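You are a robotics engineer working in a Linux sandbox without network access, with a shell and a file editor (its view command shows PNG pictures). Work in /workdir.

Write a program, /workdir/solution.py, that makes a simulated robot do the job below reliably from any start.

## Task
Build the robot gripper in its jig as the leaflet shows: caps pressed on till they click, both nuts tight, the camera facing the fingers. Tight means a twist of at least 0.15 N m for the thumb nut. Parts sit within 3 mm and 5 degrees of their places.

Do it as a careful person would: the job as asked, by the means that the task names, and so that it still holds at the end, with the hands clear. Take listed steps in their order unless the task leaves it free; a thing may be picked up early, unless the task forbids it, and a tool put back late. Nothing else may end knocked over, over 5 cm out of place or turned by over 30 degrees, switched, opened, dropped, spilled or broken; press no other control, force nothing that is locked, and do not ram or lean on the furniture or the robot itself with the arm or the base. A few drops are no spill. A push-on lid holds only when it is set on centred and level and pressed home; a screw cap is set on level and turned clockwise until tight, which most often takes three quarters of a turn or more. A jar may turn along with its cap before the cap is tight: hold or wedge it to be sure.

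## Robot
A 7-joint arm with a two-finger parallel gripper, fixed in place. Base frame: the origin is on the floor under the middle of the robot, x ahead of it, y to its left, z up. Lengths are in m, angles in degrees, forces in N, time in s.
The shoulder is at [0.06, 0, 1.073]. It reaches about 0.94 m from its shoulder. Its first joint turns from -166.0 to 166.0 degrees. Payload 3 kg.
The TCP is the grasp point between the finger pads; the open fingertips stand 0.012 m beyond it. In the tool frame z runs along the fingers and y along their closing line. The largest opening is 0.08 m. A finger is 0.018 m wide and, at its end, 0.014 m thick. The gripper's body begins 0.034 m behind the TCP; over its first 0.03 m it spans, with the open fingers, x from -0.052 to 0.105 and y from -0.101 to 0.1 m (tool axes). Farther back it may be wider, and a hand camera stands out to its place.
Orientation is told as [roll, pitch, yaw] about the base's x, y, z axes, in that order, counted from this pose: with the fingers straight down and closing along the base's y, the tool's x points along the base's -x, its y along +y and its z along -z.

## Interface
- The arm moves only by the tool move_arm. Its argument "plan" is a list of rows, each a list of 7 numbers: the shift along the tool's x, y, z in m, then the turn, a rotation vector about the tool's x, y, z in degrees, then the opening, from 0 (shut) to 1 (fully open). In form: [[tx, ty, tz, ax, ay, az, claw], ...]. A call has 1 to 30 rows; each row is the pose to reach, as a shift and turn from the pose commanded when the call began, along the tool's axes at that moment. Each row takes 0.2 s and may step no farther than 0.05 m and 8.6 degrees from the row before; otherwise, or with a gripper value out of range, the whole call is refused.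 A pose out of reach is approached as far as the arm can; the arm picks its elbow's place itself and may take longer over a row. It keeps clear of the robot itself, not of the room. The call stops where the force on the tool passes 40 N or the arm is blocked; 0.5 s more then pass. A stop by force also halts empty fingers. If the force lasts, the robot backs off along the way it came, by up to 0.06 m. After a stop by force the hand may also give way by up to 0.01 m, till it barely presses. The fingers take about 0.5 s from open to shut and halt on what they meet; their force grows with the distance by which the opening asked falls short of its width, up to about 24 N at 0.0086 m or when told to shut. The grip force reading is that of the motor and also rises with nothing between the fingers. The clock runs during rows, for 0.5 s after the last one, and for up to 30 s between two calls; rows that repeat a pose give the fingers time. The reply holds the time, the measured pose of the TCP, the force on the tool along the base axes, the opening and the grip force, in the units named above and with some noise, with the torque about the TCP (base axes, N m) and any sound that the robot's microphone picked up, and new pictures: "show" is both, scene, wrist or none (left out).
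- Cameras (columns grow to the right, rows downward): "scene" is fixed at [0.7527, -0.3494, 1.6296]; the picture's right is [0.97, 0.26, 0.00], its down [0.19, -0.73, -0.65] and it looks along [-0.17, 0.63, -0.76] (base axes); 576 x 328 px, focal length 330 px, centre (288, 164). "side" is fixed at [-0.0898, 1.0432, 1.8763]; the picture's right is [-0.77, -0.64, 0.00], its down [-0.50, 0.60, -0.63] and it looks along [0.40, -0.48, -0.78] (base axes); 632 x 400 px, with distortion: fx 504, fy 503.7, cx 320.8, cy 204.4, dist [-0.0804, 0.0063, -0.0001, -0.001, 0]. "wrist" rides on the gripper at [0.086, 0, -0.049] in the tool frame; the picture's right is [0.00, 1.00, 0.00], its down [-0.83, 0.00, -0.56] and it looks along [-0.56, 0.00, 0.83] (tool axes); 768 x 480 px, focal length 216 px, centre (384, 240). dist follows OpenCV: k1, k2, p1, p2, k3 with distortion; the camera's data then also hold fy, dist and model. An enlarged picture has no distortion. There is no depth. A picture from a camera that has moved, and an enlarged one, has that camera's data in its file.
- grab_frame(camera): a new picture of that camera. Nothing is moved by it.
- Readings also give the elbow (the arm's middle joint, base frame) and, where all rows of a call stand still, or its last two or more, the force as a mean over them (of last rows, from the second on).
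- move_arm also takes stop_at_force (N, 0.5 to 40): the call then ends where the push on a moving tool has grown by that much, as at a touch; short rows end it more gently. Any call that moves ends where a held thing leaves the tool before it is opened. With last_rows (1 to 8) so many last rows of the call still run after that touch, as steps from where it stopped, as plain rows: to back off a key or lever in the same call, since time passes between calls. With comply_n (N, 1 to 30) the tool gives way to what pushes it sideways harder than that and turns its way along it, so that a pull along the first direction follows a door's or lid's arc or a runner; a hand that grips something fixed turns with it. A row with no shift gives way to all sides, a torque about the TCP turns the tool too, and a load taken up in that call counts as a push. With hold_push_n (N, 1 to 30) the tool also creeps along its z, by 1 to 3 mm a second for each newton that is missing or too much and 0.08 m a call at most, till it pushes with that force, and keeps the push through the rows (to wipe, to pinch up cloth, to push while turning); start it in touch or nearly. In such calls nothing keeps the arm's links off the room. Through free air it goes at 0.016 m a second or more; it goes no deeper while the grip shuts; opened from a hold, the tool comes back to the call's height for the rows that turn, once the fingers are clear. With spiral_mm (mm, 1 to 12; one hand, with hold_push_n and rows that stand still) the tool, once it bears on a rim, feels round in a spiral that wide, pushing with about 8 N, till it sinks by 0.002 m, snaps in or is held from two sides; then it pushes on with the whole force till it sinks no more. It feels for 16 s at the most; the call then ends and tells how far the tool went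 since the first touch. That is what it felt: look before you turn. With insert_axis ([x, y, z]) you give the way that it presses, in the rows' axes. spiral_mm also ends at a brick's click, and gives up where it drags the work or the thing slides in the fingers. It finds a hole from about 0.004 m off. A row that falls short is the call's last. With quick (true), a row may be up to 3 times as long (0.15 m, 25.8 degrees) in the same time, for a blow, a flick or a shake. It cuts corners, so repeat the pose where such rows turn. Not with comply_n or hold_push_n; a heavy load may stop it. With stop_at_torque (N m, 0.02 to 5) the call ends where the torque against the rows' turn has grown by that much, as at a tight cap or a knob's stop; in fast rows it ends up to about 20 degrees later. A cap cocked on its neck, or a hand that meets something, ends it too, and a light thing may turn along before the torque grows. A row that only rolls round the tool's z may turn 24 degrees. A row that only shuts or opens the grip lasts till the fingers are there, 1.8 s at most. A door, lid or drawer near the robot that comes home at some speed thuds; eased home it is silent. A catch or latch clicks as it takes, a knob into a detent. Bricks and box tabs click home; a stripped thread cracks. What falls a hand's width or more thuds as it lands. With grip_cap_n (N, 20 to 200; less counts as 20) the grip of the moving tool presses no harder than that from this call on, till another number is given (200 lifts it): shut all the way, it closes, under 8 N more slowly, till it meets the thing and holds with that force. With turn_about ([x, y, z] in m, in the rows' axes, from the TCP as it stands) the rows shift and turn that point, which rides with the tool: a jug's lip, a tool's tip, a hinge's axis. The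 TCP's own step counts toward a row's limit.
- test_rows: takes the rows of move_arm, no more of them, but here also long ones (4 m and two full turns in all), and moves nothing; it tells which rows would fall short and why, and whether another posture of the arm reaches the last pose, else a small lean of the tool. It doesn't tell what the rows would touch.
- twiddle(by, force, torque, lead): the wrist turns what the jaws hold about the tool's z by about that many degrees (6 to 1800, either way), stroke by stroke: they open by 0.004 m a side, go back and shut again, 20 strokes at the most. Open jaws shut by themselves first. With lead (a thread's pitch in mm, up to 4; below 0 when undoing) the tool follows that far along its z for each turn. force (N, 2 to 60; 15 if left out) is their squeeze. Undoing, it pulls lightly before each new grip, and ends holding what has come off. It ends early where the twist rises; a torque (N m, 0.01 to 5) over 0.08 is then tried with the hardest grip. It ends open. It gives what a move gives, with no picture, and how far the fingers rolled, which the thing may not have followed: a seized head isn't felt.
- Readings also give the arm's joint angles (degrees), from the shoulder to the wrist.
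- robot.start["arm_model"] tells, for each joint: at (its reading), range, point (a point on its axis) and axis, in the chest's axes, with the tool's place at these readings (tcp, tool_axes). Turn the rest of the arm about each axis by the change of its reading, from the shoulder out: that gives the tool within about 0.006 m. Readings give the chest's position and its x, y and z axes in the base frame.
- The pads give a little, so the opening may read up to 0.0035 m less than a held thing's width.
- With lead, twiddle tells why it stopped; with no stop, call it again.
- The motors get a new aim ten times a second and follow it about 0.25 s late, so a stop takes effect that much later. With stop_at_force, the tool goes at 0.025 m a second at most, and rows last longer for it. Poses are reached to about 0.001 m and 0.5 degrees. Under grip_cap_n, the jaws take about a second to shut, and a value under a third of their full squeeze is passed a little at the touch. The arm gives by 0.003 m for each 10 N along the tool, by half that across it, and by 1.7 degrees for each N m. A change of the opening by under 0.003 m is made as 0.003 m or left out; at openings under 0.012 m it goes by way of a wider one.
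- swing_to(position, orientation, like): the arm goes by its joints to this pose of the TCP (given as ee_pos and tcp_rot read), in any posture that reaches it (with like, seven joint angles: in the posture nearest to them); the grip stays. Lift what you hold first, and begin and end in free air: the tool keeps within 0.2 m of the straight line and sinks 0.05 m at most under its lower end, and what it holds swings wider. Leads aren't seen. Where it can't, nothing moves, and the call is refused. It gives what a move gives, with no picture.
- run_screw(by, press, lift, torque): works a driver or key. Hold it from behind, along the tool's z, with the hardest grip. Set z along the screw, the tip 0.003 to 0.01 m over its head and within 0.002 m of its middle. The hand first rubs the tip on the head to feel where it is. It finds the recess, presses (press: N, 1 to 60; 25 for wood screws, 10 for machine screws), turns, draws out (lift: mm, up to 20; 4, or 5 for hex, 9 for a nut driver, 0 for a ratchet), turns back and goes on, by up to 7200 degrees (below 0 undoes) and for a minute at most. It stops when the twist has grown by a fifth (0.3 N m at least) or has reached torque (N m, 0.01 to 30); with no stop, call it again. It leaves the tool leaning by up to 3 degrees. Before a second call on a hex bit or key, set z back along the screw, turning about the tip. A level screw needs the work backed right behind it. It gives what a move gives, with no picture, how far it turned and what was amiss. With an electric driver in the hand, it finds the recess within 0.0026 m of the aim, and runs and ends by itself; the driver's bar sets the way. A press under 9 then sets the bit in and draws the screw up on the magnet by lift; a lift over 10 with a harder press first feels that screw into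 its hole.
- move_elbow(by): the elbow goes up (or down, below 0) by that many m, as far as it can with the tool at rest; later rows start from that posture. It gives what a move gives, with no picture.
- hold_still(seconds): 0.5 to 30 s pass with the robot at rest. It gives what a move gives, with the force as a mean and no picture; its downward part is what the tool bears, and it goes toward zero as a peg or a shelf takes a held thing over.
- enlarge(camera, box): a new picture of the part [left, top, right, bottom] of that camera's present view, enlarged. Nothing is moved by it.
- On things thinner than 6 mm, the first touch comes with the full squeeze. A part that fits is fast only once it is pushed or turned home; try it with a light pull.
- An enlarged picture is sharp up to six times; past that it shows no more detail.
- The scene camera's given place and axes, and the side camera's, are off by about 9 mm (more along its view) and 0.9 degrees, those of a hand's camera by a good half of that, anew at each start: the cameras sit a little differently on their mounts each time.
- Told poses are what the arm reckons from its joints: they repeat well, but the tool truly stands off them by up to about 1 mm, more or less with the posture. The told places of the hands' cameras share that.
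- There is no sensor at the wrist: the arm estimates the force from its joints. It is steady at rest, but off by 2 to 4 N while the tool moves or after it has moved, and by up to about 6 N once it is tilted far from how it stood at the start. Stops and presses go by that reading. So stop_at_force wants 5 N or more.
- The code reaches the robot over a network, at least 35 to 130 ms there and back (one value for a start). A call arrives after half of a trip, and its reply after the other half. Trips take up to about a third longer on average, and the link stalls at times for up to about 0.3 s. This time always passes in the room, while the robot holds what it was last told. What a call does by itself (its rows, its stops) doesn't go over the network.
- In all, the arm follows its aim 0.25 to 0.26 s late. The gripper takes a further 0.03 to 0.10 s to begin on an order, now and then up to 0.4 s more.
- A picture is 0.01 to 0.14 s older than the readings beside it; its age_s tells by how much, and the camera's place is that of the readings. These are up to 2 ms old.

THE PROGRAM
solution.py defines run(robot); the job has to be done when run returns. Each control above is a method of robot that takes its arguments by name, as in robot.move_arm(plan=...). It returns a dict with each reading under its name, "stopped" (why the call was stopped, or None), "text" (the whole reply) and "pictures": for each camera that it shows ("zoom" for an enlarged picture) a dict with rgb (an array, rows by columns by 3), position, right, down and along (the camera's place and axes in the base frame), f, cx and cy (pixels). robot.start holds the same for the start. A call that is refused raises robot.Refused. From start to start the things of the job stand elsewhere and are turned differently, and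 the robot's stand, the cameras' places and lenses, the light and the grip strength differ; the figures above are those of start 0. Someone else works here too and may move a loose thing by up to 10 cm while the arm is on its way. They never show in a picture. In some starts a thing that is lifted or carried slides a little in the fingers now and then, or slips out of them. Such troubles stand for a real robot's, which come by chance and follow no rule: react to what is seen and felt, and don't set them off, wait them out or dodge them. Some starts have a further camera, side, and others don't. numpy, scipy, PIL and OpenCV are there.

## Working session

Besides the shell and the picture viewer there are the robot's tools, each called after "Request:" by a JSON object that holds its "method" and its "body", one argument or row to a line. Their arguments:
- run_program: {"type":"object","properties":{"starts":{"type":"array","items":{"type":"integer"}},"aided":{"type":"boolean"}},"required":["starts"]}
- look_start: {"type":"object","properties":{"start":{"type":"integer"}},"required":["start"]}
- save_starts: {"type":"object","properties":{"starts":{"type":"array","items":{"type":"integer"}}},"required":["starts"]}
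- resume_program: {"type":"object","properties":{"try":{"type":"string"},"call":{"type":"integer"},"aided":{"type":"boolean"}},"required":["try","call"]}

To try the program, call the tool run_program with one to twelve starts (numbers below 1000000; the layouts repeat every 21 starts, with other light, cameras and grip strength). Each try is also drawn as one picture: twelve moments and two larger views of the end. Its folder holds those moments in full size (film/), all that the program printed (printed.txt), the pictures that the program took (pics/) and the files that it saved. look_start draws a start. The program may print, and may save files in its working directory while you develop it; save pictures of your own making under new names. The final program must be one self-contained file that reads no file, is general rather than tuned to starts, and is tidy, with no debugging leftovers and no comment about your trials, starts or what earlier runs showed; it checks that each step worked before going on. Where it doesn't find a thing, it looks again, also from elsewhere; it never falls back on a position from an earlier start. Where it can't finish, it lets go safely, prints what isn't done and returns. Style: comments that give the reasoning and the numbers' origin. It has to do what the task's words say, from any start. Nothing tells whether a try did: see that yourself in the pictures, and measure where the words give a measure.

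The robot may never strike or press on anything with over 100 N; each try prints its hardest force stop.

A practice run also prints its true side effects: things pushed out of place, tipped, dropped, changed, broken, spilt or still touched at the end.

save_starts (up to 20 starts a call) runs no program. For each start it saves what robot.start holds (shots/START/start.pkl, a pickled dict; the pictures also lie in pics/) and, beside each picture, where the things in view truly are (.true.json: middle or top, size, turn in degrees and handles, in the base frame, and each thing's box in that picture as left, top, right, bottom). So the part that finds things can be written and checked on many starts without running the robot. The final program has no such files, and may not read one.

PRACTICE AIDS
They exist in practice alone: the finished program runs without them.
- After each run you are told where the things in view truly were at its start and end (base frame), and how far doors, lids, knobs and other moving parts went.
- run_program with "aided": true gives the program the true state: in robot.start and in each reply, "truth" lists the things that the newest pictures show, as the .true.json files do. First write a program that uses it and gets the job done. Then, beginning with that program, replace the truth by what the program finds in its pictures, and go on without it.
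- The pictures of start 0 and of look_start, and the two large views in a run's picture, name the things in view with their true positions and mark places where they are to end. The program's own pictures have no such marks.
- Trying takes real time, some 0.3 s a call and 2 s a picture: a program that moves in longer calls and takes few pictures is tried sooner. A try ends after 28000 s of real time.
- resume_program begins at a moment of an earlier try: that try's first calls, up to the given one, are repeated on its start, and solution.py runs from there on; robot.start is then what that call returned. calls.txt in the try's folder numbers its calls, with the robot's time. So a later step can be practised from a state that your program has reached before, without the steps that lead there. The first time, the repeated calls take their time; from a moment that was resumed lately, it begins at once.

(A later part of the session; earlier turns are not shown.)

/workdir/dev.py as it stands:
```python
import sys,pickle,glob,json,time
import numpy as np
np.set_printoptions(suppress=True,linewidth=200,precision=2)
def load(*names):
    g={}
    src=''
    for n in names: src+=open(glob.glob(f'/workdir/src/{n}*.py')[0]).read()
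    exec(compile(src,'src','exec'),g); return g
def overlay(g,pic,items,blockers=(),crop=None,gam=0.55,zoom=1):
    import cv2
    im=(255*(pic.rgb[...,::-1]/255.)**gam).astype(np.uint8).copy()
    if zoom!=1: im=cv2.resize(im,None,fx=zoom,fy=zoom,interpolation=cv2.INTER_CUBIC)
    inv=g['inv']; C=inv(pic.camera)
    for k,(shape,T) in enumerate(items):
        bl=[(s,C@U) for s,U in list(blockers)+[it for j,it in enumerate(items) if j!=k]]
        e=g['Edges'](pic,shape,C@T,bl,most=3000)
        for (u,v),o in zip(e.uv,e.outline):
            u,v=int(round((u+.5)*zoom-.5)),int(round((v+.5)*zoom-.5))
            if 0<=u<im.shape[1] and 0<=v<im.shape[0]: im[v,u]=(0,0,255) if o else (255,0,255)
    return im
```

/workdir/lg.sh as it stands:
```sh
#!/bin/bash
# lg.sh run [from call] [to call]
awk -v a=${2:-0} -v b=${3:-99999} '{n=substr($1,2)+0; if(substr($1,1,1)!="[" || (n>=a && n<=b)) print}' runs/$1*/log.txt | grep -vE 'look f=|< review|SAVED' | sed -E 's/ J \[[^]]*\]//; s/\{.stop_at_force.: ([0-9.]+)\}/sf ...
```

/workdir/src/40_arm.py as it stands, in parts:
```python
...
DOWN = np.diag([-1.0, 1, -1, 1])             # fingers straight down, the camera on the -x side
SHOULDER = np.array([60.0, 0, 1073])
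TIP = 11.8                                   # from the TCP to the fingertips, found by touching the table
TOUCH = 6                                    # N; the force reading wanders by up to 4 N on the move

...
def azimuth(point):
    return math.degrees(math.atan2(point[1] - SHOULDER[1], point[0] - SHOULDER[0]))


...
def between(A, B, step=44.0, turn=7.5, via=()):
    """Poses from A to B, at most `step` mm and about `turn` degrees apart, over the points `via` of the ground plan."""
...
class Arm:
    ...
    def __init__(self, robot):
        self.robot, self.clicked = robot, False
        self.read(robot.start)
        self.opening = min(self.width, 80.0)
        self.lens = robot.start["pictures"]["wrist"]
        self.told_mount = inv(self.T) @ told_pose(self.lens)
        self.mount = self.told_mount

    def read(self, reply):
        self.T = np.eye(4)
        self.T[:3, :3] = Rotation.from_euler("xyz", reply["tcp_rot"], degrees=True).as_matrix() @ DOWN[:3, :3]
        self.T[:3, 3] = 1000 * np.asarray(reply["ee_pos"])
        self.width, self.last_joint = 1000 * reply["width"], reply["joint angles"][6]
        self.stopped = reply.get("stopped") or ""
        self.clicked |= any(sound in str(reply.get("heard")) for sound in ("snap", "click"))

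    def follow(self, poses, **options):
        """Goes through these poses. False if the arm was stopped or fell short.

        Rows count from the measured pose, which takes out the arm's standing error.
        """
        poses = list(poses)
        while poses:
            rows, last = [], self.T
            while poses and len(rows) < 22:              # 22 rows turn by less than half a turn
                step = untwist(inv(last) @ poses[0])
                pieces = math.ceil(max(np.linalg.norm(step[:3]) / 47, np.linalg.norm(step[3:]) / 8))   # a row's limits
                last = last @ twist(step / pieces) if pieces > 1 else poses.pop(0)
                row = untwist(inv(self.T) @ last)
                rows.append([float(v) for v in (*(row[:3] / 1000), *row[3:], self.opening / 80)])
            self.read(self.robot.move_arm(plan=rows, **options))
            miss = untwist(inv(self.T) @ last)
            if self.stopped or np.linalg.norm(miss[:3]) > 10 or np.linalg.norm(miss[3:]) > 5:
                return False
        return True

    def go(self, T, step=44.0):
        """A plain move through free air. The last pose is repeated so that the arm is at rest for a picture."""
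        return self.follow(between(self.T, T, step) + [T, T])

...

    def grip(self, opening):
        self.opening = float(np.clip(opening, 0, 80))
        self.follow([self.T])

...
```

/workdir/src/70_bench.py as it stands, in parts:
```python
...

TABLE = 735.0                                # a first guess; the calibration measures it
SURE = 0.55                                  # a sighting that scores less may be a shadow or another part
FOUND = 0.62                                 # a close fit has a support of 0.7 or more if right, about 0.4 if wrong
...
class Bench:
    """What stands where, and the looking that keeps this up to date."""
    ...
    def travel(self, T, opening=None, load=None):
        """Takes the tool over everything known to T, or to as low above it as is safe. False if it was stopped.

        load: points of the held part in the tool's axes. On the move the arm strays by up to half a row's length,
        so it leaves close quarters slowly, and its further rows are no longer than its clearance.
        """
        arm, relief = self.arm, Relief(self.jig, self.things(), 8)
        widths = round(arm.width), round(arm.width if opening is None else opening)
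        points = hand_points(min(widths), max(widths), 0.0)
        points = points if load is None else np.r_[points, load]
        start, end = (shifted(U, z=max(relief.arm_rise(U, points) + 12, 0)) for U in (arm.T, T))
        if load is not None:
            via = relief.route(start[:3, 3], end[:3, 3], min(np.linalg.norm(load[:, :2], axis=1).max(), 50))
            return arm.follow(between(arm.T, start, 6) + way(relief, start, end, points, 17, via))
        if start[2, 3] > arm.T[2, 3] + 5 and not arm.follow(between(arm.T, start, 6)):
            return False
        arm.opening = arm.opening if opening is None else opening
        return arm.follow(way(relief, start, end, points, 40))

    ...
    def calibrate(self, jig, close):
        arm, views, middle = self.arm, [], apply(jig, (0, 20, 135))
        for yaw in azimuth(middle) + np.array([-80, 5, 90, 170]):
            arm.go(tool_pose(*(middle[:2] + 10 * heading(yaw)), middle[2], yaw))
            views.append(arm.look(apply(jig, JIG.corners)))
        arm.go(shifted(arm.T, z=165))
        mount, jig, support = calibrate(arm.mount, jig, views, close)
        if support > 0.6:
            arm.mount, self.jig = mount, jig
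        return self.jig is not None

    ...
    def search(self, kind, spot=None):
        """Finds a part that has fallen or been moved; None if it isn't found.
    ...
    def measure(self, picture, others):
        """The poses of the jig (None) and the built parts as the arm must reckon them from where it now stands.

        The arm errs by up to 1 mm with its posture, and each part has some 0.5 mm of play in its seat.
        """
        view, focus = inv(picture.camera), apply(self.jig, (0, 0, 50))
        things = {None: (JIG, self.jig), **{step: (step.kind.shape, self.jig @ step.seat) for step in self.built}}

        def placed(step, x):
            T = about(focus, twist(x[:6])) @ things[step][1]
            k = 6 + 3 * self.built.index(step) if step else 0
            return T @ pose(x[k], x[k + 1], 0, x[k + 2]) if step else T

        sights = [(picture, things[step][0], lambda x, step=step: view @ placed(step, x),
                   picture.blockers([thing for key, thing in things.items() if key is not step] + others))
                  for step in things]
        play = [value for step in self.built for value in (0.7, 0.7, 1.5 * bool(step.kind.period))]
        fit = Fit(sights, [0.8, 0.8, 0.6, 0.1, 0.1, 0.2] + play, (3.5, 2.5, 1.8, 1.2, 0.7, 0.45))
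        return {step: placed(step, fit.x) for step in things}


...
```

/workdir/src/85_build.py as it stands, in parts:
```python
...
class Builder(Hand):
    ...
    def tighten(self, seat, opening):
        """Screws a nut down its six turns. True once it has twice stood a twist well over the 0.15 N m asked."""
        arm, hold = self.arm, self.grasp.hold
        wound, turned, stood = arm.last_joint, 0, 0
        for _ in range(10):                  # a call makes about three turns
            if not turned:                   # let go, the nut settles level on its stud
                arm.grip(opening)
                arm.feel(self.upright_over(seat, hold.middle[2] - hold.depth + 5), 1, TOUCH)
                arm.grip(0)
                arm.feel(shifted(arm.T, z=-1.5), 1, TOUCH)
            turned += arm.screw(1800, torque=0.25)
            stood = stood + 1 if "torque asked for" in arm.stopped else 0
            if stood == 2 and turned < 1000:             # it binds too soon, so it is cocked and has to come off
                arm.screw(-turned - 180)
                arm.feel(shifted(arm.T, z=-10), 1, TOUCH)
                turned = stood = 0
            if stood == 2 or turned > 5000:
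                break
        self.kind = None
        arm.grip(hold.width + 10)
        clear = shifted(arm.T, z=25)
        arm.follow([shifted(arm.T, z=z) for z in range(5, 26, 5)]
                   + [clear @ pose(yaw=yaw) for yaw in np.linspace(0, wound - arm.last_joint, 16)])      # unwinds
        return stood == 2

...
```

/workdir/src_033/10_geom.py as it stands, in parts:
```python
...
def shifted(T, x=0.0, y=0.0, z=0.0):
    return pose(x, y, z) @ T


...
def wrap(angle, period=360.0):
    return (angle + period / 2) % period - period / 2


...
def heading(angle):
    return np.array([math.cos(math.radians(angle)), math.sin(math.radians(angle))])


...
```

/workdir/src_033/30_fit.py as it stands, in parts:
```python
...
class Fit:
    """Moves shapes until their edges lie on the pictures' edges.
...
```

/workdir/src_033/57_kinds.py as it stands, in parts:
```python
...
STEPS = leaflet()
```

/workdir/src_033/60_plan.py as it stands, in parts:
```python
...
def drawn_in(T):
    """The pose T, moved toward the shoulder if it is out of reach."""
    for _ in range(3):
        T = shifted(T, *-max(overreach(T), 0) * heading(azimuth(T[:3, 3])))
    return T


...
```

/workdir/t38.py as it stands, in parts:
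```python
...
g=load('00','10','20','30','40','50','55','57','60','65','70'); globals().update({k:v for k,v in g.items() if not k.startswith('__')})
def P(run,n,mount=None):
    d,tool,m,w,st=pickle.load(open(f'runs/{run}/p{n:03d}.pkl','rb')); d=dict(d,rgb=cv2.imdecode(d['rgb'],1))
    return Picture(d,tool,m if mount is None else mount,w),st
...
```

```bash
cd /workdir && python - <<'E'
import re
def sub(f,a,b):
    s=open(f).read(); assert s.count(a)==1,(f,a,s.count(a)); open(f,'w').write(s.replace(a,b))
f='src/40_arm.py'
sub(f,"self.robot, self.clicked = robot, False","self.robot, self.clicked, self.stuck = robot, False, False")
sub(f,'''self.width, self.last_joint = 1000 * reply["width"], reply["joint angles"][6]''','''self.width, self.joints = 1000 * reply["width"], reply["joint angles"]''')
sub(f,'''            if self.stopped or np.linalg.norm(miss[:3]) > 10 or np.linalg.norm(miss[3:]) > 5:
                return False
''','''            if self.stopped or np.linalg.norm(miss[:3]) > 10 or np.linalg.norm(miss[3:]) > 5:
                self.stuck |= not self.stopped
                return False
''')
sub(f,'''    def grip(self, opening):''','''    def straighten(self):
        """Rises clear of the bench and swings to the plain posture, with the elbow above the line to the hand.

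        The arm's own choice of posture drifts. Far from the plain one it errs otherwise than it did at the calibration,
        and it soon runs into the ends of its joints.
        """
        out, height = azimuth(self.T[:3, 3]), TABLE + 330
        self.go(drawn_in(shifted(self.T, z=height - self.T[2, 3])), 15)
        with contextlib.suppress(self.robot.Refused):    # nothing has moved then, and the old posture may yet do
            self.read(self.robot.swing_to(position=[float(v) / 1000 for v in (*SHOULDER[:2] + 560 * heading(out), height)],
                                          orientation=[0, 0, wrap(out + 45)], like=[out, 10, 0, 110, 0, 60, -45]))
        self.stuck = False

    def grip(self, opening):''')
sub(f,'''SHOULDER = np.array([60.0, 0, 1073])
''','''SHOULDER = np.array([60.0, 0, 1073])
TABLE = 735.0                                # a first guess; the calibration measures it
''')
f='src/70_bench.py'
sub(f,'''TABLE = 735.0                                # a first guess; the calibration measures it
''','')
sub(f,'''        if load is not None:
            via =''','''        if arm.stuck or load is None and abs(arm.joints[2]) > 85:        # the third joint has twisted the shoulder over
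            arm.follow(between(arm.T, start, 6))
            arm.straighten()
            start = arm.T
        if load is not None:
            via =''')
sub(f,'''        for yaw in azimuth(middle) + np.array([-80, 5, 90, 170]):
''','''        arm.straighten()
        for yaw in azimuth(middle) + np.array([-80, 5, 90, 170]):
''')
s=open('src/85_build.py').read().replace('arm.last_joint','arm.joints[6]'); open('src/85_build.py','w').write(s)
E
cat src/00_head.py; grep -n "def wrap" -A4 src/10_geom.py; grep -n "last_joint" src/*.py devwrap.py probes/*.py; cat src/30_fit.py
```

```text
import collections
import functools
import itertools
import math

import cv2
import numpy as np
from scipy.sparse import coo_matrix, csgraph
from scipy.spatial import ConvexHull
from scipy.spatial.transform import Rotation


41:def wrap(angle, period=360.0):
42-    return (angle + period / 2) % period - period / 2
43-
44-
45-def yaw_of(T):
# ---------------------------------------------------------------- fitting shapes to pictures

class Picture:
    """A picture of the hand's camera, with the tool's pose, the camera's pose and the jaws' opening at that moment."""

    def __init__(self, data, tool, mount, width):
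        self.rgb, self.f, self.cx, self.cy = data["rgb"], data["f"], data["cx"] - 0.5, data["cy"] - 0.5
        self.tool, self.camera, self.width = tool, tool @ mount, width
        self.size = np.array(self.rgb.shape[1::-1])
        self.jaws = jaws_shape(round(width)), tool
        self._blurred = {}

    def blockers(self, things):
        """These things, each a shape and its pose, and the robot's own fingers, in the camera's axes."""
        return [(shape, inv(self.camera) @ T) for shape, T in things + [self.jaws]]

    def blurred(self, sigma):
        """The picture with its shadows lifted (black parts have edges too) and blurred by about sigma pixels."""
        step = max(0, round(2 * math.log2(max(sigma, 0.1))))
        if step not in self._blurred:
            lifted = np.sqrt((self.rgb.astype(np.float32) + 8) / 263)
            self._blurred[step] = cv2.GaussianBlur(lifted, (0, 0), 0.9 * 2 ** (step / 2))
        return self._blurred[step]

    def pixels(self, seen):
        """Where points given in the camera's axes lie in the picture."""
        return seen[..., :2] * (self.f / np.maximum(seen[..., 2:], 1.0)) + (self.cx, self.cy)

    def project(self, points):
        return self.pixels(apply(inv(self.camera), points))

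    def on_level(self, u, v, z):
        """Where the rays through these pixels meet the height z."""
        rays = np.stack([u - self.cx, v - self.cy, self.f + 0 * u], -1) @ self.camera[:3, :3].T
        return self.camera[:3, 3] + rays * (z - self.camera[2, 3]) / np.minimum(rays[..., 2:], -1.0)

    def inside(self, uv, margin=0.0):
        return ((uv >= margin) & (uv <= self.size - 1 - margin)).all(-1)


def sample(image, uv):
    """The image's colours at an array of positions."""
    flat = uv.reshape(-1, 2).astype(np.float32)
    grid = np.r_[flat, np.zeros((-len(flat) % 1024, 2), np.float32)].reshape(-1, 1024, 2)
    out = cv2.remap(image, grid, None, cv2.INTER_LINEAR, borderMode=cv2.BORDER_REPLICATE)
    return out.reshape(grid.shape[0] * 1024, -1)[:len(flat)].reshape(*uv.shape[:-1], -1)


class Edges:
    """The edge samples of a shape that a picture should show. T and the blockers' poses are in the camera's axes."""

    def __init__(self, picture, shape, T, blockers=(), most=700):
        eye = inv(T)[:3, 3]
        view = eye - shape.points
        view /= np.linalg.norm(view, axis=1, keepdims=True)
        a, b = (shape.n1 * view).sum(1), (shape.n2 * view).sum(1)
        i = np.flatnonzero(np.where(shape.sharp, np.maximum(a, b) > 0.05, a * b < 0))
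        seen = apply(T, shape.points[i])
        i = i[(seen[:, 2] > 20) & picture.inside(picture.pixels(seen), 4)]
        i = i[~shape.hides(eye, shape.points[i], -0.03)]
        for other, U in blockers:
            back = inv(U)
            i = i[~other.hides(back[:3, 3], apply(back @ T, shape.points[i]), 0.3)]
        if len(i) > most:
            i = i[np.linspace(0, len(i) - 1, most).astype(int)]
        self.picture, self.T, self.points = picture, T, shape.points[i]
        self.outline = (a * b < 0)[i] & ~shape.crease[i]
        self.tangents = shape.tangents[i]
        self.aim(T)

    def aim(self, T):
        seen = apply(T, self.points)
        self.uv = self.picture.pixels(seen)
        along = self.picture.pixels(seen + 0.1 * self.tangents @ T[:3, :3].T) - self.uv
        self.along = along / np.maximum(np.linalg.norm(along, axis=1, keepdims=True), 1e-9)
        self.across = self.along[:, ::-1] * (1, -1)
        self.scale = self.picture.f / float(np.median(seen[:, 2])) if len(seen) else 1.0     # pixels per mm

    def match(self, reach):
        """Look across each sample, up to reach mm, for the nearest clear step in colour."""
        span = max(reach * self.scale, 2.5)
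        step = max(span / 10, 0.8)
        n = int(span / step) + 2
        offsets = np.arange(-n, n + 1) * step
        line = self.uv[:, None] + offsets[:, None] * self.across[:, None]
        image = self.picture.blurred(step * 0.8)
        profile = sum(sample(image, line + side * 1.8 * step * self.along[:, None]) for side in (-1, 0, 1)) / 3
        slope = np.linalg.norm(profile[:, 2:] - profile[:, :-2], axis=2)
        mid, rows = slope[:, 1:-1], np.arange(len(slope))
        floor = max(0.008, 2.0 * float(np.percentile(slope, 25)))
        peak = (mid >= slope[:, :-2]) & (mid > slope[:, 2:]) & (mid > floor)
        score = peak * np.sqrt(mid) * np.exp(-0.7 * (offsets[2:-2] / span) ** 2)
        k = score.argmax(1)
        left, top, right = slope[rows, k], slope[rows, k + 1], slope[rows, k + 2]
        shift = offsets[k + 2] + step * np.clip(0.5 * (right - left) / np.maximum(2 * top - left - right, 1e-9), -1, 1)
        self.found = self.uv + shift[:, None] * self.across
        self.weight = peak[rows, k] * np.clip(top / (floor + 0.04), 0, 1) * np.where(self.outline, 1.0, 0.5)

    def misses(self, T):
        """By how many mm each sample misses the step that was found for it."""
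        return ((self.picture.pixels(apply(T, self.points)) - self.found) * self.across).sum(1) / self.scale


class Fit:
    """Moves shapes until their edges lie on the pictures' edges.

    sights: (picture, shape, place, blockers), where place(x) is the shape's pose in the camera's axes.
    spread: how far each of the unknowns x may be from zero. reaches: the search widths in mm, wide to narrow.
    Results: x; support, the share of the outline that was found where it should be; share and count, the same
    for all edges; merit, their product, by which to choose between fits that show different amounts of a shape.
    """

    def __init__(self, sights, spread, reaches=(2.0, 1.2, 0.7, 0.45), start=None):
        spread = np.asarray(spread, float)
        free = np.flatnonzero(spread > 0)
        x = np.zeros(len(spread)) if start is None else np.array(start, float)
        prior = np.diag(1 / spread[free] ** 2)
        normal, self.support, self.share, self.count, self.merit = prior, 0.0, 0.0, 0, 0.0
        every = [None] * len(sights)
        for reach in reaches:
            for k, (picture, shape, place, blockers) in enumerate(sights):
                T = place(x)
                if every[k] is None or np.abs(untwist(inv(every[k].T) @ T)).max() > 1.5:
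                    every[k] = Edges(picture, shape, T, blockers)
                every[k].aim(T)
            self.seen = [(edges, sight[2]) for edges, sight in zip(every, sights) if len(edges.points) > 5]
            if not self.seen:
                break
            for edges, _ in self.seen:
                edges.match(reach)
            weight = np.concatenate([edges.weight for edges, _ in self.seen])
            width = np.concatenate([np.full(len(edges.points), max(reach / 3, 0.7 / edges.scale))
                                    for edges, _ in self.seen])
            base = self._misses(x)
            slopes = np.stack([(self._misses(x + 0.01 * np.eye(len(x))[k]) - base) / 0.01 for k in free], 1)
            move = np.zeros(len(free))
            for _ in range(6):
                # Neighbouring samples err alike, so each counts as only a part of a measurement.
                w = 0.3 * weight / width ** 2 / (1 + ((base + slopes @ move) / width) ** 2) ** 2
                normal = slopes.T @ (w[:, None] * slopes) + prior
                move = -np.linalg.solve(normal, slopes.T @ (w * base) + prior @ x[free])
            x[free] += move
            outline = np.concatenate([edges.outline for edges, _ in self.seen])
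            hit = (weight > 0) & (np.abs(self._misses(x)) < np.maximum(0.3, 1.4 * width))
            self.support = float(hit[outline].sum() / max(outline.sum(), 1))
            self.share, self.count, self.merit = float(hit.mean()), int(hit.sum()), hit.mean() * hit.sum()
        self.x, self.error = x, np.zeros(len(x))
        self.error[free] = np.sqrt(np.diag(np.linalg.inv(normal)))

    def _misses(self, x):
        return np.concatenate([edges.misses(place(x)) for edges, place in self.seen])
```

```bash
cd /workdir && python - <<'E'
def sub(f,a,b):
    s=open(f).read(); assert s.count(a)==1,(f,a,s.count(a)); open(f,'w').write(s.replace(a,b))
sub('src/00_head.py','import functools','import contextlib\nimport functools')
sub('src/40_arm.py','''        with contextlib.suppress(self.robot.Refused):    # nothing has moved then, and the old posture may yet do
            self.read(self.robot.swing_to(position=[float(v) / 1000 for v in (*SHOULDER[:2] + 560 * heading(out), height)],
                                          orientation=[0, 0, wrap(out + 45)], like=[out, 10, 0, 110, 0, 60, -45]))
''','''        place = np.r_[SHOULDER[:2] + 560 * heading(out), height]
        with contextlib.suppress(self.robot.Refused):    # nothing has moved then, and the old posture may yet do
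            self.read(self.robot.swing_to(position=(place / 1000).tolist(), orientation=[0, 0, wrap(out + 45)],
                                          like=[out, 10, 0, 110, 0, 60, -45]))
''')
sub('src/70_bench.py','''        fit = Fit(sights, [0.8, 0.8, 0.6, 0.1, 0.1, 0.2] + play, (3.5, 2.5, 1.8, 1.2, 0.7, 0.45))
''','''        spread, reaches = np.array([0.8, 0.8, 0.6, 0.1, 0.1, 0.2] + play), (3.5, 2.5, 1.8, 1.2, 0.7, 0.45)
        fit = Fit(sights, spread, reaches)
        if fit.support < FOUND:              # it may have settled on the wrong edges, so it starts anew from all sides
            spread[:3] = 3
            wider = max((Fit(sights, spread, reaches[1:], np.r_[shift, 0 * spread[3:]])
                         for shift in itertools.product((-2, 2), repeat=3)), key=lambda fit: fit.merit)
            fit = wider if wider.merit > 1.15 * fit.merit else fit
''')
E
cat t38.py | head -30
```

```text
"""replay of set_up"""
from dev import *
import cv2
g=load('00','10','20','30','40','50','55','57','60','65','70'); globals().update({k:v for k,v in g.items() if not k.startswith('__')})
def P(run,n,mount=None):
    d,tool,m,w,st=pickle.load(open(f'runs/{run}/p{n:03d}.pkl','rb')); d=dict(d,rgb=cv2.imdecode(d['rgb'],1))
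    return Picture(d,tool,m if mount is None else mount,w),st
if __name__=='__main__':
    run=sys.argv[1]; close,st=P(run,4); told=st['told']; m=find_jaws(close,told); print('jaws',untwist(inv(told)@m))
    sights=[(close,jaws_shape(round(close.width,1)),lambda x:inv(told@twist(x)),())]
    starts=[(x,y,z,0,0,0) for x in range(-12,13,4) for y in range(-12,13,4) for z in range(-12,13,6)]
    fits=sorted((Fit(sights,[20,20,20,0,0,.5],(3,1.5,.7),s) for s in starts),key=lambda f:-f.count)
    for f in fits[:30:3]: print(f.count,'%.2f %.2f'%(f.support,f.share),f.x)
    j=find_jig(P(run,6,m)[0],TABLE); print(j[:3,3],yaw_of(j))
    mm,jj,s=calibrate(m,pose(*j[:2,3],TABLE,yaw_of(j)),[P(run,n,m)[0] for n in (8,10,12,14)],close); print(untwist(inv(told)@mm),jj[:3,3],yaw_of(jj),s)
    cv2.imwrite('v/a.png',np.hstack([overlay(g,P(run,4,m)[0],[(jaws_shape(30.),close.tool)]),overlay(g,P(run,6,m)[0],[(JIG,j)])]))
```

```bash
cd /workdir && cat > t42.py <<'E'
"""replay of measure where its support was low"""
from t38 import *
import re,os
KINDS={st.kind.name:st.kind for st in STEPS}
fits=[]; F=g['Fit']
class F2(F):
    def __init__(s,*a,**k): F.__init__(s,*a,**k); fits.append(s)
g['Fit']=F2
for f in sorted(glob.glob('runs/03[46]_*/log.txt')):
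    L=open(f,errors='replace').read().splitlines(); run=f.split('/')[1]; k=0
    for i,l in enumerate(L):
        if '< measure' in l and float(re.search(r'sup (\S+)',L[i+1])[1])<0.62:
            n=int(l[1:].split()[0])
            if not os.path.exists(f'runs/{run}/p{n:03d}.pkl') or k>3: continue
            k+=1; pic,st=P(run,n); b=Bench(None); b.jig=st['jig']; b.built=[STEPS[j] for j in st['built']]
            step=STEPS[len(b.built)]
            others=[(step.kind.shape, st['T']@st['held'] if st['kind'] else b.jig@step.seat)]
            fits.clear(); t=time.time(); b.measure(pic,others); best=max(fits[1:] or fits,key=lambda q:q.merit)
            print(run,n,len(b.built),'%.2f %d'%(fits[0].support,fits[0].merit),fits[0].x[:3],'-> %.2f %d'%(best.support,best.merit),best.x[:3],'%.1fs'%(time.time()-t))
E
python t42.py
```

```text
034_start26 313 14 0.56 359 [-0.17  0.14  1.13] -> 0.80 534 [-0.42  0.12  1.56] 1.0s
034_start27 325 14 0.61 380 [-0.2   0.55  0.71] -> 0.76 609 [-0.52  0.09  1.48] 1.0s
034_start34 425 17 0.60 970 [ 0.33 -0.14  0.39] -> 0.60 959 [ 0.32 -0.15  0.4 ] 2.6s
036_start45 619 17 0.58 423 [-0.14  0.08  0.52] -> 0.58 417 [-0.13  0.08  0.55] 1.9s
036_start47 294 7 0.43 181 [-0.03  0.77 -0.21] -> 0.88 710 [0.37 1.65 2.64] 0.7s
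036_start47 316 7 0.50 248 [-0.    1.09  0.09] -> 0.88 746 [0.06 1.79 2.72] 0.7s
036_start47 338 7 0.47 205 [-0.15  1.06  0.56] -> 0.89 695 [-0.05  1.78  2.99] 0.7s
036_start47 360 7 0.44 175 [-0.26  0.93 -0.28] -> 0.90 707 [0.   1.86 2.73] 0.7s
```

```bash
cd /workdir && sed -i 's/        if fit.support < FOUND:              # it may have/        if fit.support < 0.7:                # it may have/' src/70_bench.py && W=190 ./lg.sh 036_start51 | grep -aE '\] [<>] |DROP|out of reach|heard' | grep -avE 'measure|< refit|next_part|confirm|look_at_held|close_on|lower' | tail -60; tail -8 runs/036_start51/printed.txt | cut -c1-600
```

```text
[488 1254] > insert cover
[497 1285] < insert cover -> True
[498 1286] < check cover -> True
[498 1286] < do cover -> None
[498 1286] > do right nut
[498 1286] > pick nut 0.97 [223.6 -82.5 0. 45. 0. ]
[504 1298] < pick nut 0.97 [223.6 -82.5 0. 45. 0. ] -> True
[504 1298] > insert right nut
[504 1298] DROP nut row 11 of 22
[506 1302] < insert LOST
[506 1302] > recover
[507 1304] > search nut [163. -29.2 73.8]
[509 1307] > inspect nut [190.6 -14.7 8. ]
[515 1325] < find_pose nut -> (0.56, [190.9 -13.8 -3.5 32.3 0.3])
[515 1325] < inspect nut [190.6 -14.7 8. ] -> None
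[528 1351] > inspect nut [190.7 -14.2 8. ]
[535 1370] < find_pose nut -> (0.56, [190.8 -13.8 -3.6 77.1 0.3])
[535 1370] < inspect nut [190.7 -14.2 8. ] -> None
[537 1376] > inspect nut [190.4 -14.1 8. ]
[544 1396] < find_pose nut -> (0.55, [190.7 -13.9 -3.6 48. 0.4])
[544 1396] < inspect nut [190.4 -14.1 8. ] -> None
[557 1422] > inspect nut [192.7 -14.1 8. ]
[564 1443] < find_pose nut -> (0.54, [190.8 -14. -4.2 44.9 0.6])
[564 1443] < inspect nut [192.7 -14.1 8. ] -> None
[564 1443] > inspect nut [36.8 67.2 72. ]
[571 1459] < find_pose nut -> (0.00, None)
[571 1459] < inspect nut [36.8 67.2 72. ] -> None
[574 1465] > inspect nut [284.8 139.8 8. ]
[580 1477] < find_pose nut -> (0.81, [284.2 139.3 -0.3 46.9 0.3])
[580 1477] < inspect nut [284.8 139.8 8. ] -> nut 1.00 [284.2 139.3 -0.3 46.9 0.3]
[580 1477] < search nut [163. -29.2 73.8] -> nut 1.00 [284.2 139.3 -0.3 46.9 0.3]
[580 1477] < recover -> None
[580 1477] > pick nut 1.00 [284.2 139.3 -0.3 46.9 0.3]
[587 1490] < pick nut 1.00 [284.2 139.3 -0.3 46.9 0.3] -> True
[587 1490] > insert right nut
[593 1509] > tighten [ 42.8 -21.5 79.3 49.8 0. ] 31.60
[603 2034] < tighten [ 42.8 -21.5 79.3 49.8 0. ] 31.60 -> True
[604 2036] < insert right nut -> True
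[605 2037] < check right nut -> True
[605 2037] < do right nut -> None
[605 2037] > do left nut
[605 2037] > search nut
[618 2063] > inspect nut [192.4 -14.6 8. ]
[625 2085] < find_pose nut -> (0.54, [190.8 -14. -4.1 42. 0.5])
[625 2085] < inspect nut [192.4 -14.6 8. ] -> None
[638 2116] > inspect nut [193.3 -14.5 8. ]
[645 2139] < find_pose nut -> (0.50, [190.9 -14. -4.3 47.5 0.5])
[645 2139] < inspect nut [193.3 -14.5 8. ] -> None
[645 2139] > inspect nut [36.5 66. 72. ]
[652 2162] < find_pose nut -> (0.00, None)
[652 2162] < inspect nut [36.5 66. 72. ] -> None
[665 2190] > inspect nut [190.7 -14.1 8. ]
[671 2210] < find_pose nut -> (0.53, [190.8 -14. -4.2 45.8 0.6])
[671 2210] < inspect nut [190.7 -14.1 8. ] -> None
[671 2210] > inspect nut [34.1 67.6 72. ]
[678 2233] < find_pose nut -> (0.00, None)
[678 2233] < inspect nut [34.1 67.6 72. ] -> None
[678 2233] < search nut -> None
[678 2233] > withdraw
[679 2236] < withdraw -> None
Stopped: no nut was found
Not done: left nut, camera
built 17 calls 679 real 2236 s cpu 106 rss 318
```

View /workdir/runs/036_start51/film.png

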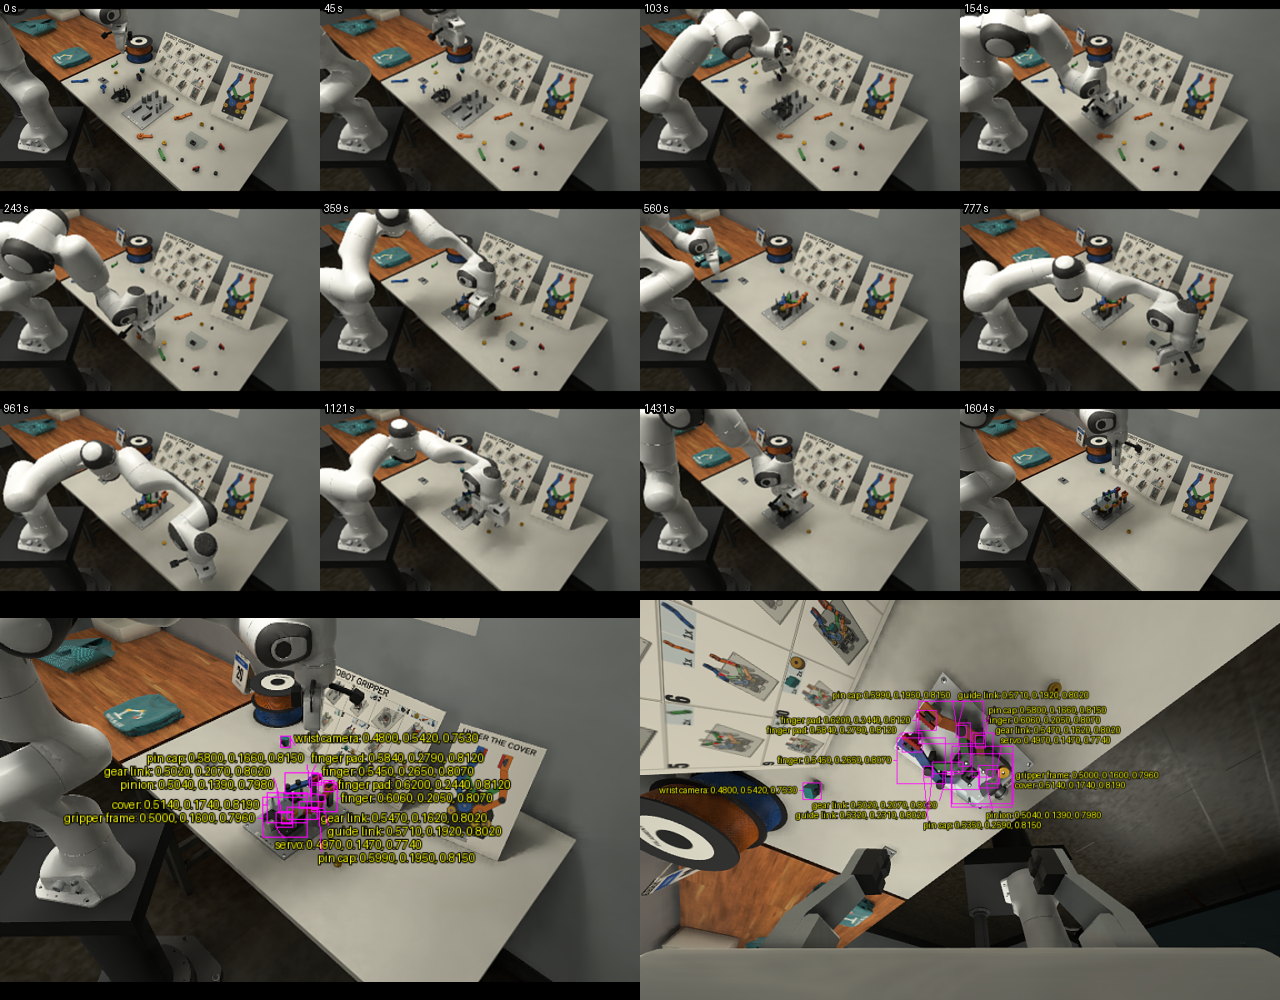

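```bash
cd /workdir && grep -n "def nut_shape" -A8 src/20_shapes.py; grep -n "^NUT" -A4 src/57_kinds.py; sed -n '/^def find_pose/,/^$/p;' src/55_parts.py | head -5; sed -n '/^def find_pose/,$p' src/55_parts.py; grep -a -B12 -m1 "find_pose nut" runs/036_start51/log.txt | grep -a ' J ' | sed -E 's/.*(J \[[^]]*\]).*/\1/'; python - <<'E'
from t38 import *
import os
ims=[P('036_start51',n)[0].rgb[...,::-1] for n in range(509,516) if os.path.exists(f'runs/036_start51/p{n}.pkl')]
cv2.imwrite('v/a.png',np.hstack([i[100:380,244:524] for i in ims[-3:]]))
E
```

```text
116:def nut_shape():
117-    """Shiny brass: the top looks yellow from anywhere, the sides may be almost black."""
118-    wheel = np.r_[rod(0, 0, 10.85, 4.8, 12.9), rod(0, 0, 10.05, 3.9, 13.8)]
119-    return Shape([("brass", wheel), ("brass", rod(0, 0, 7, 0, 3.9)), ("yellow", rod(0, 0, 9.9, 13.4, 13.6))],
120-                 bore(0, 0, 2.7, 0, 13.8))
121-
122-
123-def holder_shape():
124-    """A small stand that is screwed to the table and takes no part in the job."""
68:NUT = Kind("nut", nut_shape(), "yellow", 0, [((0, 0, 8.8), 4.2, ANY_WAY, 21.6)])
69-CAMERA = Kind("camera", camera_shape(), "teal", 360,
70-              [((0, 0, 24), 7, ALONG_X, 29.9), ((0, 2.9, 24), 7, ALONG_Y, 23.8, 1.5)], [180])
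71-
72-
def find_pose(pictures, relief, known, kind, point, guesses):
    """(support, pose) of a part that lies any way up near a point, from close pictures taken from several sides."""
    def fitted(T, reaches, play):            # each view may also be shifted by the arm's own error, x[6 + 3 k:]
        middle = apply(T, kind.middle)
        sights = [(picture, kind.shape, lambda x, k=k, view=inv(picture.camera):
def find_pose(pictures, relief, known, kind, point, guesses):
    """(support, pose) of a part that lies any way up near a point, from close pictures taken from several sides."""
    def fitted(T, reaches, play):            # each view may also be shifted by the arm's own error, x[6 + 3 k:]
        middle = apply(T, kind.middle)
        sights = [(picture, kind.shape, lambda x, k=k, view=inv(picture.camera):
                   view @ shifted(about(middle, twist(x)), *x[6 + 3 * k:9 + 3 * k]) @ T, picture.blockers(near))
                  for k, picture in enumerate(pictures)]
        fit = Fit(sights, [3, 3, 3, 10, 10, 10] + [play] * 3 * len(pictures), reaches)
        T = about(middle, twist(fit.x)) @ T
        trust = math.exp(-unlikely(relief, kind, T) / 5)
        if all(np.linalg.norm(apply(guess, kind.middle) - middle) > 8 for guess in guesses):
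            trust *= min(np.mean([view.share(kind, T) for view in views]) / 0.6, 1)
        return fit.merit * trust, fit.support * trust, T

    near = [(shape, T) for shape, T in known if np.linalg.norm(apply(T, shape.corners) - point, axis=1).min() < 150]
    upright = [T for picture in pictures for _, _, T in find_parts(picture, relief.jig, known, [kind])
               if np.linalg.norm(apply(T, kind.middle)[:2] - point[:2]) < 40]
    views = [Colours(picture, relief.jig, known) for picture in pictures]
    tumbled = tumbled_guesses(views, relief, near, kind, point)
    rough = sorted((fitted(T, (4, 3, 2, 1.2), 0) for T in [*guesses, *upright, *tumbled]), key=lambda fit: -fit[0])
    if not rough:
        return 0.0, None
    centre = (kind.shape.corners.min(0) + kind.shape.corners.max(0)) / 2
    flips = [about(centre, twist([0, 0, 0, *turn])) for turn in 180 * np.eye(3)] + [pose(yaw=a) for a in kind.twins]
    rivals = [T for _, _, T in rough[:4]] + [rough[0][2] @ flip for flip in flips]
    return max((fitted(T, (3, 2, 1.2, 0.7, 0.45), 0.4) for T in rivals), key=lambda fit: fit[0])[1:]


J [-102  -69   96  121   74   75  -76]
J [-102  -68   87  114   61   86  -69]
J [-108  -82   99  115   86   79   21]
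J [-108  -79  100  115   84   76  -89]
J [-109  -76  102  115   82   73 -199]
```

View /workdir/v/a.png

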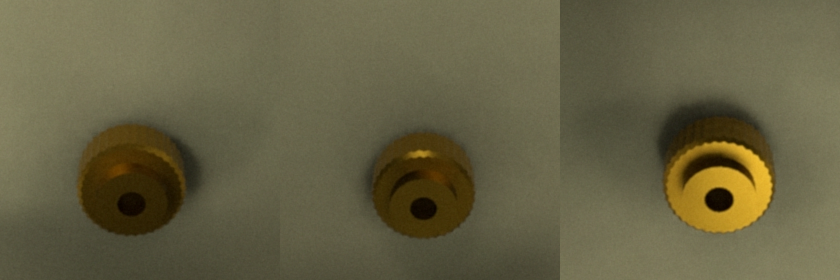

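```bash
cd /workdir && sed -n '/^def unlikely/,/^def find_pose/p' src/55_parts.py; cat t22.py
```

```text
def unlikely(relief, kind, T):
    """By about how many mm a pose has a part floating in the air, or sunk in the table or the jig."""
    body = apply(inv(relief.jig) @ T, kind.body)
    return max(-relief.rise(T, kind.body) - 2, -body[:, 2].min() - 2, 0) + 30 * JIG.contains(body, -2).mean()


def find_pose(pictures, relief, known, kind, point, guesses):
"""replay find_pose calls: t22.py run[:call,...] ... [--show]"""
from dev import *
import cv2,re,os
from mont import mont
g=load('00','10','20','30','40','50','55','57','60','65','70'); globals().update({k:v for k,v in g.items() if not k.startswith('__')})
if 'EW' in os.environ: g['EW']=float(os.environ['EW'])
K={s.kind.name:s.kind for s in STEPS}
def getpic(d,n):
    dd,tool,mount,width,st=pickle.load(open(f'{d}/p{n:03d}.pkl','rb')); return Picture(dict(dd,rgb=cv2.imdecode(dd['rgb'],1)),tool,mount,width),st
def cases(d):
    cur=None
    for l in open(d+'/log.txt',errors='ignore'):
        m=re.match(r'\[(\d+) \d+\] > inspect ([a-z ]+) \[([^\]]*)\]( \.)?',l)
        if m: cur=[m[2],np.array(m[3].split(),float),[],bool(m[4])]
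        elif cur and 'look f=' in l: cur[2].append(int(l[1:].split()[0]))
        elif cur and '< find_pose' in l: yield (*cur,l.split('->')[1].split('cpu')[0].strip()); cur=None
def known_of(st,least=SURE):
    jig=st['jig']; return [(JIG,jig)]+[(FIXTURES[k][0],T) for k,T in st['fixtures']]+[(STEPS[k].kind.shape,jig@STEPS[k].seat) for k in st['built']]+[(K[n].shape,T) for s,n,T in st['loose'] if s>=least]
if __name__=='__main__':
  ims=[]
  for a in [a for a in sys.argv[1:] if a[0]!='-']:
    run,_,calls=a.partition(':')
    for d in sorted(glob.glob('runs/'+run)):
        for name,pt,ns,guessed,old in cases(d):
            if calls and str(ns[-1]) not in calls.split(','): continue
            ps=[getpic(d,n) for n in ns]; st=ps[-1][1]; ps=[p for p,_ in ps]; jig=st['jig']; kn=known_of(st); t=time.process_time()
            sup,T=find_pose(ps,Relief(jig,kn),kn,K[name],apply(jig,pt),[])
            U=inv(jig)@T if T is not None else np.eye(4)
            print(d[5:],ns[-1],name,'G' if guessed else '','old',re.sub(' +',' ',old),'new %.2f'%sup,np.r_[U[:3,3],yaw_of(U),tilt_of(U)].round(1),'%.0fs'%(time.process_time()-t),flush=True)
            if '--show' in sys.argv and T is not None: ims+=[overlay(g,p,[(K[name].shape,T)],kn+[p.jaws]) for p in ps]
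  if ims: mont(ims,'v/a.png',3,int(os.environ.get('MW',600)))
```

```bash
cd /workdir && sed -n '/^def tumbled_guesses/,/^def unlikely/p' src/55_parts.py; sed -n '/^class Kind/,/^FRAME/p' src/57_kinds.py | head -60
```

```text
def tumbled_guesses(views, relief, known, kind, point):
    """Poses, any way up, in which a part near this point agrees with the colours and edges of several views.

    Some hundred poses, the best of many random ones, take ever smaller random steps and keep those that help.
    """
    shape, compass, targets, normal, right = kind.shape, ring(0, 0, 1, 16), [], 0.01 * np.eye(3), 0.01 * point
    chosen = CHANCE.permutation(len(shape.points))
    chosen = chosen[np.argsort(~shape.sharp[chosen] & (CHANCE.random(len(chosen)) < 0.7), kind="stable")[:200]]
    points, shades = shape.points[chosen] - kind.middle, np.array([*shape.colours, "clear"])[shape.owner[chosen]]
    dyed, own = ~np.isin(shades, ("clear", "steel")), np.isin(shades, (kind.colour, "brass"))
    for view in views:
        blobs = [(len(blob) ** 0.5 - np.linalg.norm(blob - view.project(point), axis=1).min(), blob)
                 for blob in view.blobs(kind.colour)]
        if blobs:
            blob = max(blobs, key=lambda rated: rated[0])[1]
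            bare = (sum(view.shows.values()) == 0).astype(np.uint8)
            gaps = np.minimum(cv2.distanceTransform(bare, cv2.DIST_L2, 3) / view.scale, 1 + 7 * view.open["black"])
            targets.append((view, gaps, np.minimum(edge_gaps(view, known), 5), np.percentile(blob @ compass.T, 99, 0)))
            ray = view.on_level(blob.mean(0), view.table) - view.eye
            aside = np.eye(3) - np.outer(ray, ray) / (ray @ ray)
            normal, right = normal + aside, right + aside @ view.eye
    if len(targets) < 2:
        return []

    def misfit(turns, middles):
        turns = turns.transpose(0, 2, 1)
        placed, along = middles[:, None] + points @ turns, shape.tangents[chosen] @ turns
        floating = np.clip(-relief.depths(np.eye(4), placed).max(1) - 1, 0, 15)
        total = 0.3 * floating + np.maximum(relief.jig[2, 3] - placed[..., 2].min(1), 0)
        for view, gaps, edges, extents in targets:
            uv = view.project(placed)
            du, dv = np.moveaxis(view.project(placed + along) - uv, 2, 0)
            u, v = np.moveaxis(np.clip(np.rint(uv), 0, np.array(gaps.shape[::-1]) - 1).astype(int), 2, 0)
            eyes = ((view.eye - middles)[:, None] @ turns.transpose(0, 2, 1))[:, 0]
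            a, b = (eyes @ n[chosen].T - (points * n[chosen]).sum(1) for n in (shape.n1, shape.n2))
            shown = np.where(shape.sharp[chosen], np.maximum(a, b) > 0, a * b < 0)
            total += 2 * gaps[v, u][:, dyed].mean(1)                     # of the part outside the colours
            total += np.clip((extents - (uv[:, own] @ compass.T).max(1)) / view.scale, 0, 8).mean(1)     # the reverse
            way = np.rint(np.arctan2(dv, du) * 8 / np.pi).astype(int) % 8
            total += 5 * (edges[way, v, u] * shown).sum(1) / shown.sum(1)
        return total

    def random_poses(count):                 # half of them nearly upright, and three in four resting on something
        turns = Rotation.random(count, CHANCE).as_matrix()
        turns[::2] = Rotation.from_euler("xyz", CHANCE.normal(0, (12, 12, 999), (count // 2, 3)), True).as_matrix()
        middles = np.linalg.solve(normal, right) + CHANCE.normal(0, kind.radius / 5, (count, 3))
        lift = relief.depths(np.eye(4), middles[:, None] + points @ turns.transpose(0, 2, 1))
        middles[count // 4:, 2] += np.percentile(lift[count // 4:], 97, axis=1)
        return turns, middles, misfit(turns, middles)

    turns, middles, costs = map(np.concatenate, zip(*(random_poses(400) for _ in range(10 + round(kind.radius / 3)))))
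    for size in np.geomspace(1, 0.1, 60):
        order = np.argsort(costs)
        k = np.r_[order[:round(50 + 300 * size)], np.repeat(order[:5], 25)]      # the best get more tries
        steps = CHANCE.normal(0, size, (len(k), 6)) * CHANCE.uniform(0.2, 1.5, (len(k), 1))
        nudges = Rotation.from_rotvec(steps[:, :3] * 4 / kind.radius).as_matrix()
        tried = nudges @ turns[k], middles[k] + 3 * steps[:, 3:]
        for j, cost in enumerate(misfit(*tried)):
            if cost < costs[k[j]]:
                turns[k[j]], middles[k[j]], costs[k[j]] = tried[0][j], tried[1][j], cost
    guesses, axes = [], [2] if kind.period < 360 else [0, 2]
    for k in np.argsort(costs):
        if len(guesses) < 14 and all((turns[k] * T[:3, :3]).sum(0)[axes].min() < 0.94 for T in guesses):
            guesses.append(pose(*middles[k]))
            guesses[-1][:3, :3] = turns[k]
    return [T @ pose(*-kind.middle) for T in guesses]


def unlikely(relief, kind, T):
class Kind:
    """A sort of part: its shape, the colour to find it by, the turn after which it is the same, and its holds.

    twins: turns after which it looks nearly the same, and which only a close picture tells apart.
    """

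    def __init__(self, name, shape, colour, period, holds, twins=()):
        self.name, self.shape, self.colour, self.period, self.twins = name, shape, colour, period, twins
        self.holds = [Hold(*hold) for hold in holds]
        plan = paint((300, 300), lambda points: points[:, :2] + 150, (0, 0, 1e4), shape, np.eye(4))
        rows, columns = np.nonzero((np.array(["", *shape.colours]) == colour)[plan])
        height = np.mean([c[2] for c, shade in zip(shape.centres, shape.colours) if shade == colour])
        self.middle = np.array([columns.mean() - 150, rows.mean() - 150, height])     # of what has that colour
        self.area, self.radius = len(rows), np.linalg.norm(shape.corners - self.middle, axis=1).max()
        lattice = np.mgrid[-90:91:2, -90:111:2, 1:60:2].reshape(3, -1).T
        inside = lattice[shape.contains(lattice)]
        self.centroid = inside.mean(0)
        self.body = np.r_[shape.corners, shape.points[::6], inside[(inside % 6 < 2).all(1)]]


def link_kind(name, colour, tooth_angles=()):
    holds = [((0, 0, 15), 3.8, ANY_WAY, 14), ((36, 0, 5), 3.2, ALONG_Y, 14, 1), ((36, 0, 4.9), 6, ALONG_Z, 9.75, 3)]
    if not tooth_angles:
        holds.append(((LINK / 2, 0, 5), 3.2, ALONG_X, LINK + 14, 4))
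    return Kind(name, link_shape(colour, tooth_angles), colour, 360, holds)


def finger_kind(colour, side):
    root, middle, tip = (5 * side, 21, 5), (14.6 * side, 50, 5), (21.5 * side, SLOT[1], 10)
    holds = [(root, 3.2, across(-13.2 * side), 16), (middle, 3.2, across(-22.5 * side), 16, 0.5),
             (tip, 4, ALONG_X, 15.8, 3), ((*tip[:2], 14), 2.6, ALONG_Y, 34, 3), (middle, 6, ALONG_Z, 10, 3)]
    return Kind(colour + " finger", finger_shape(colour, side), colour, 360, holds)


# The cheapest holds are those that leave the fingers room at the seat; the others serve for parts that have fallen.
FRAME = Kind("frame", frame_shape(), "black", 360,       # across two pins near its middle, or by its block
```

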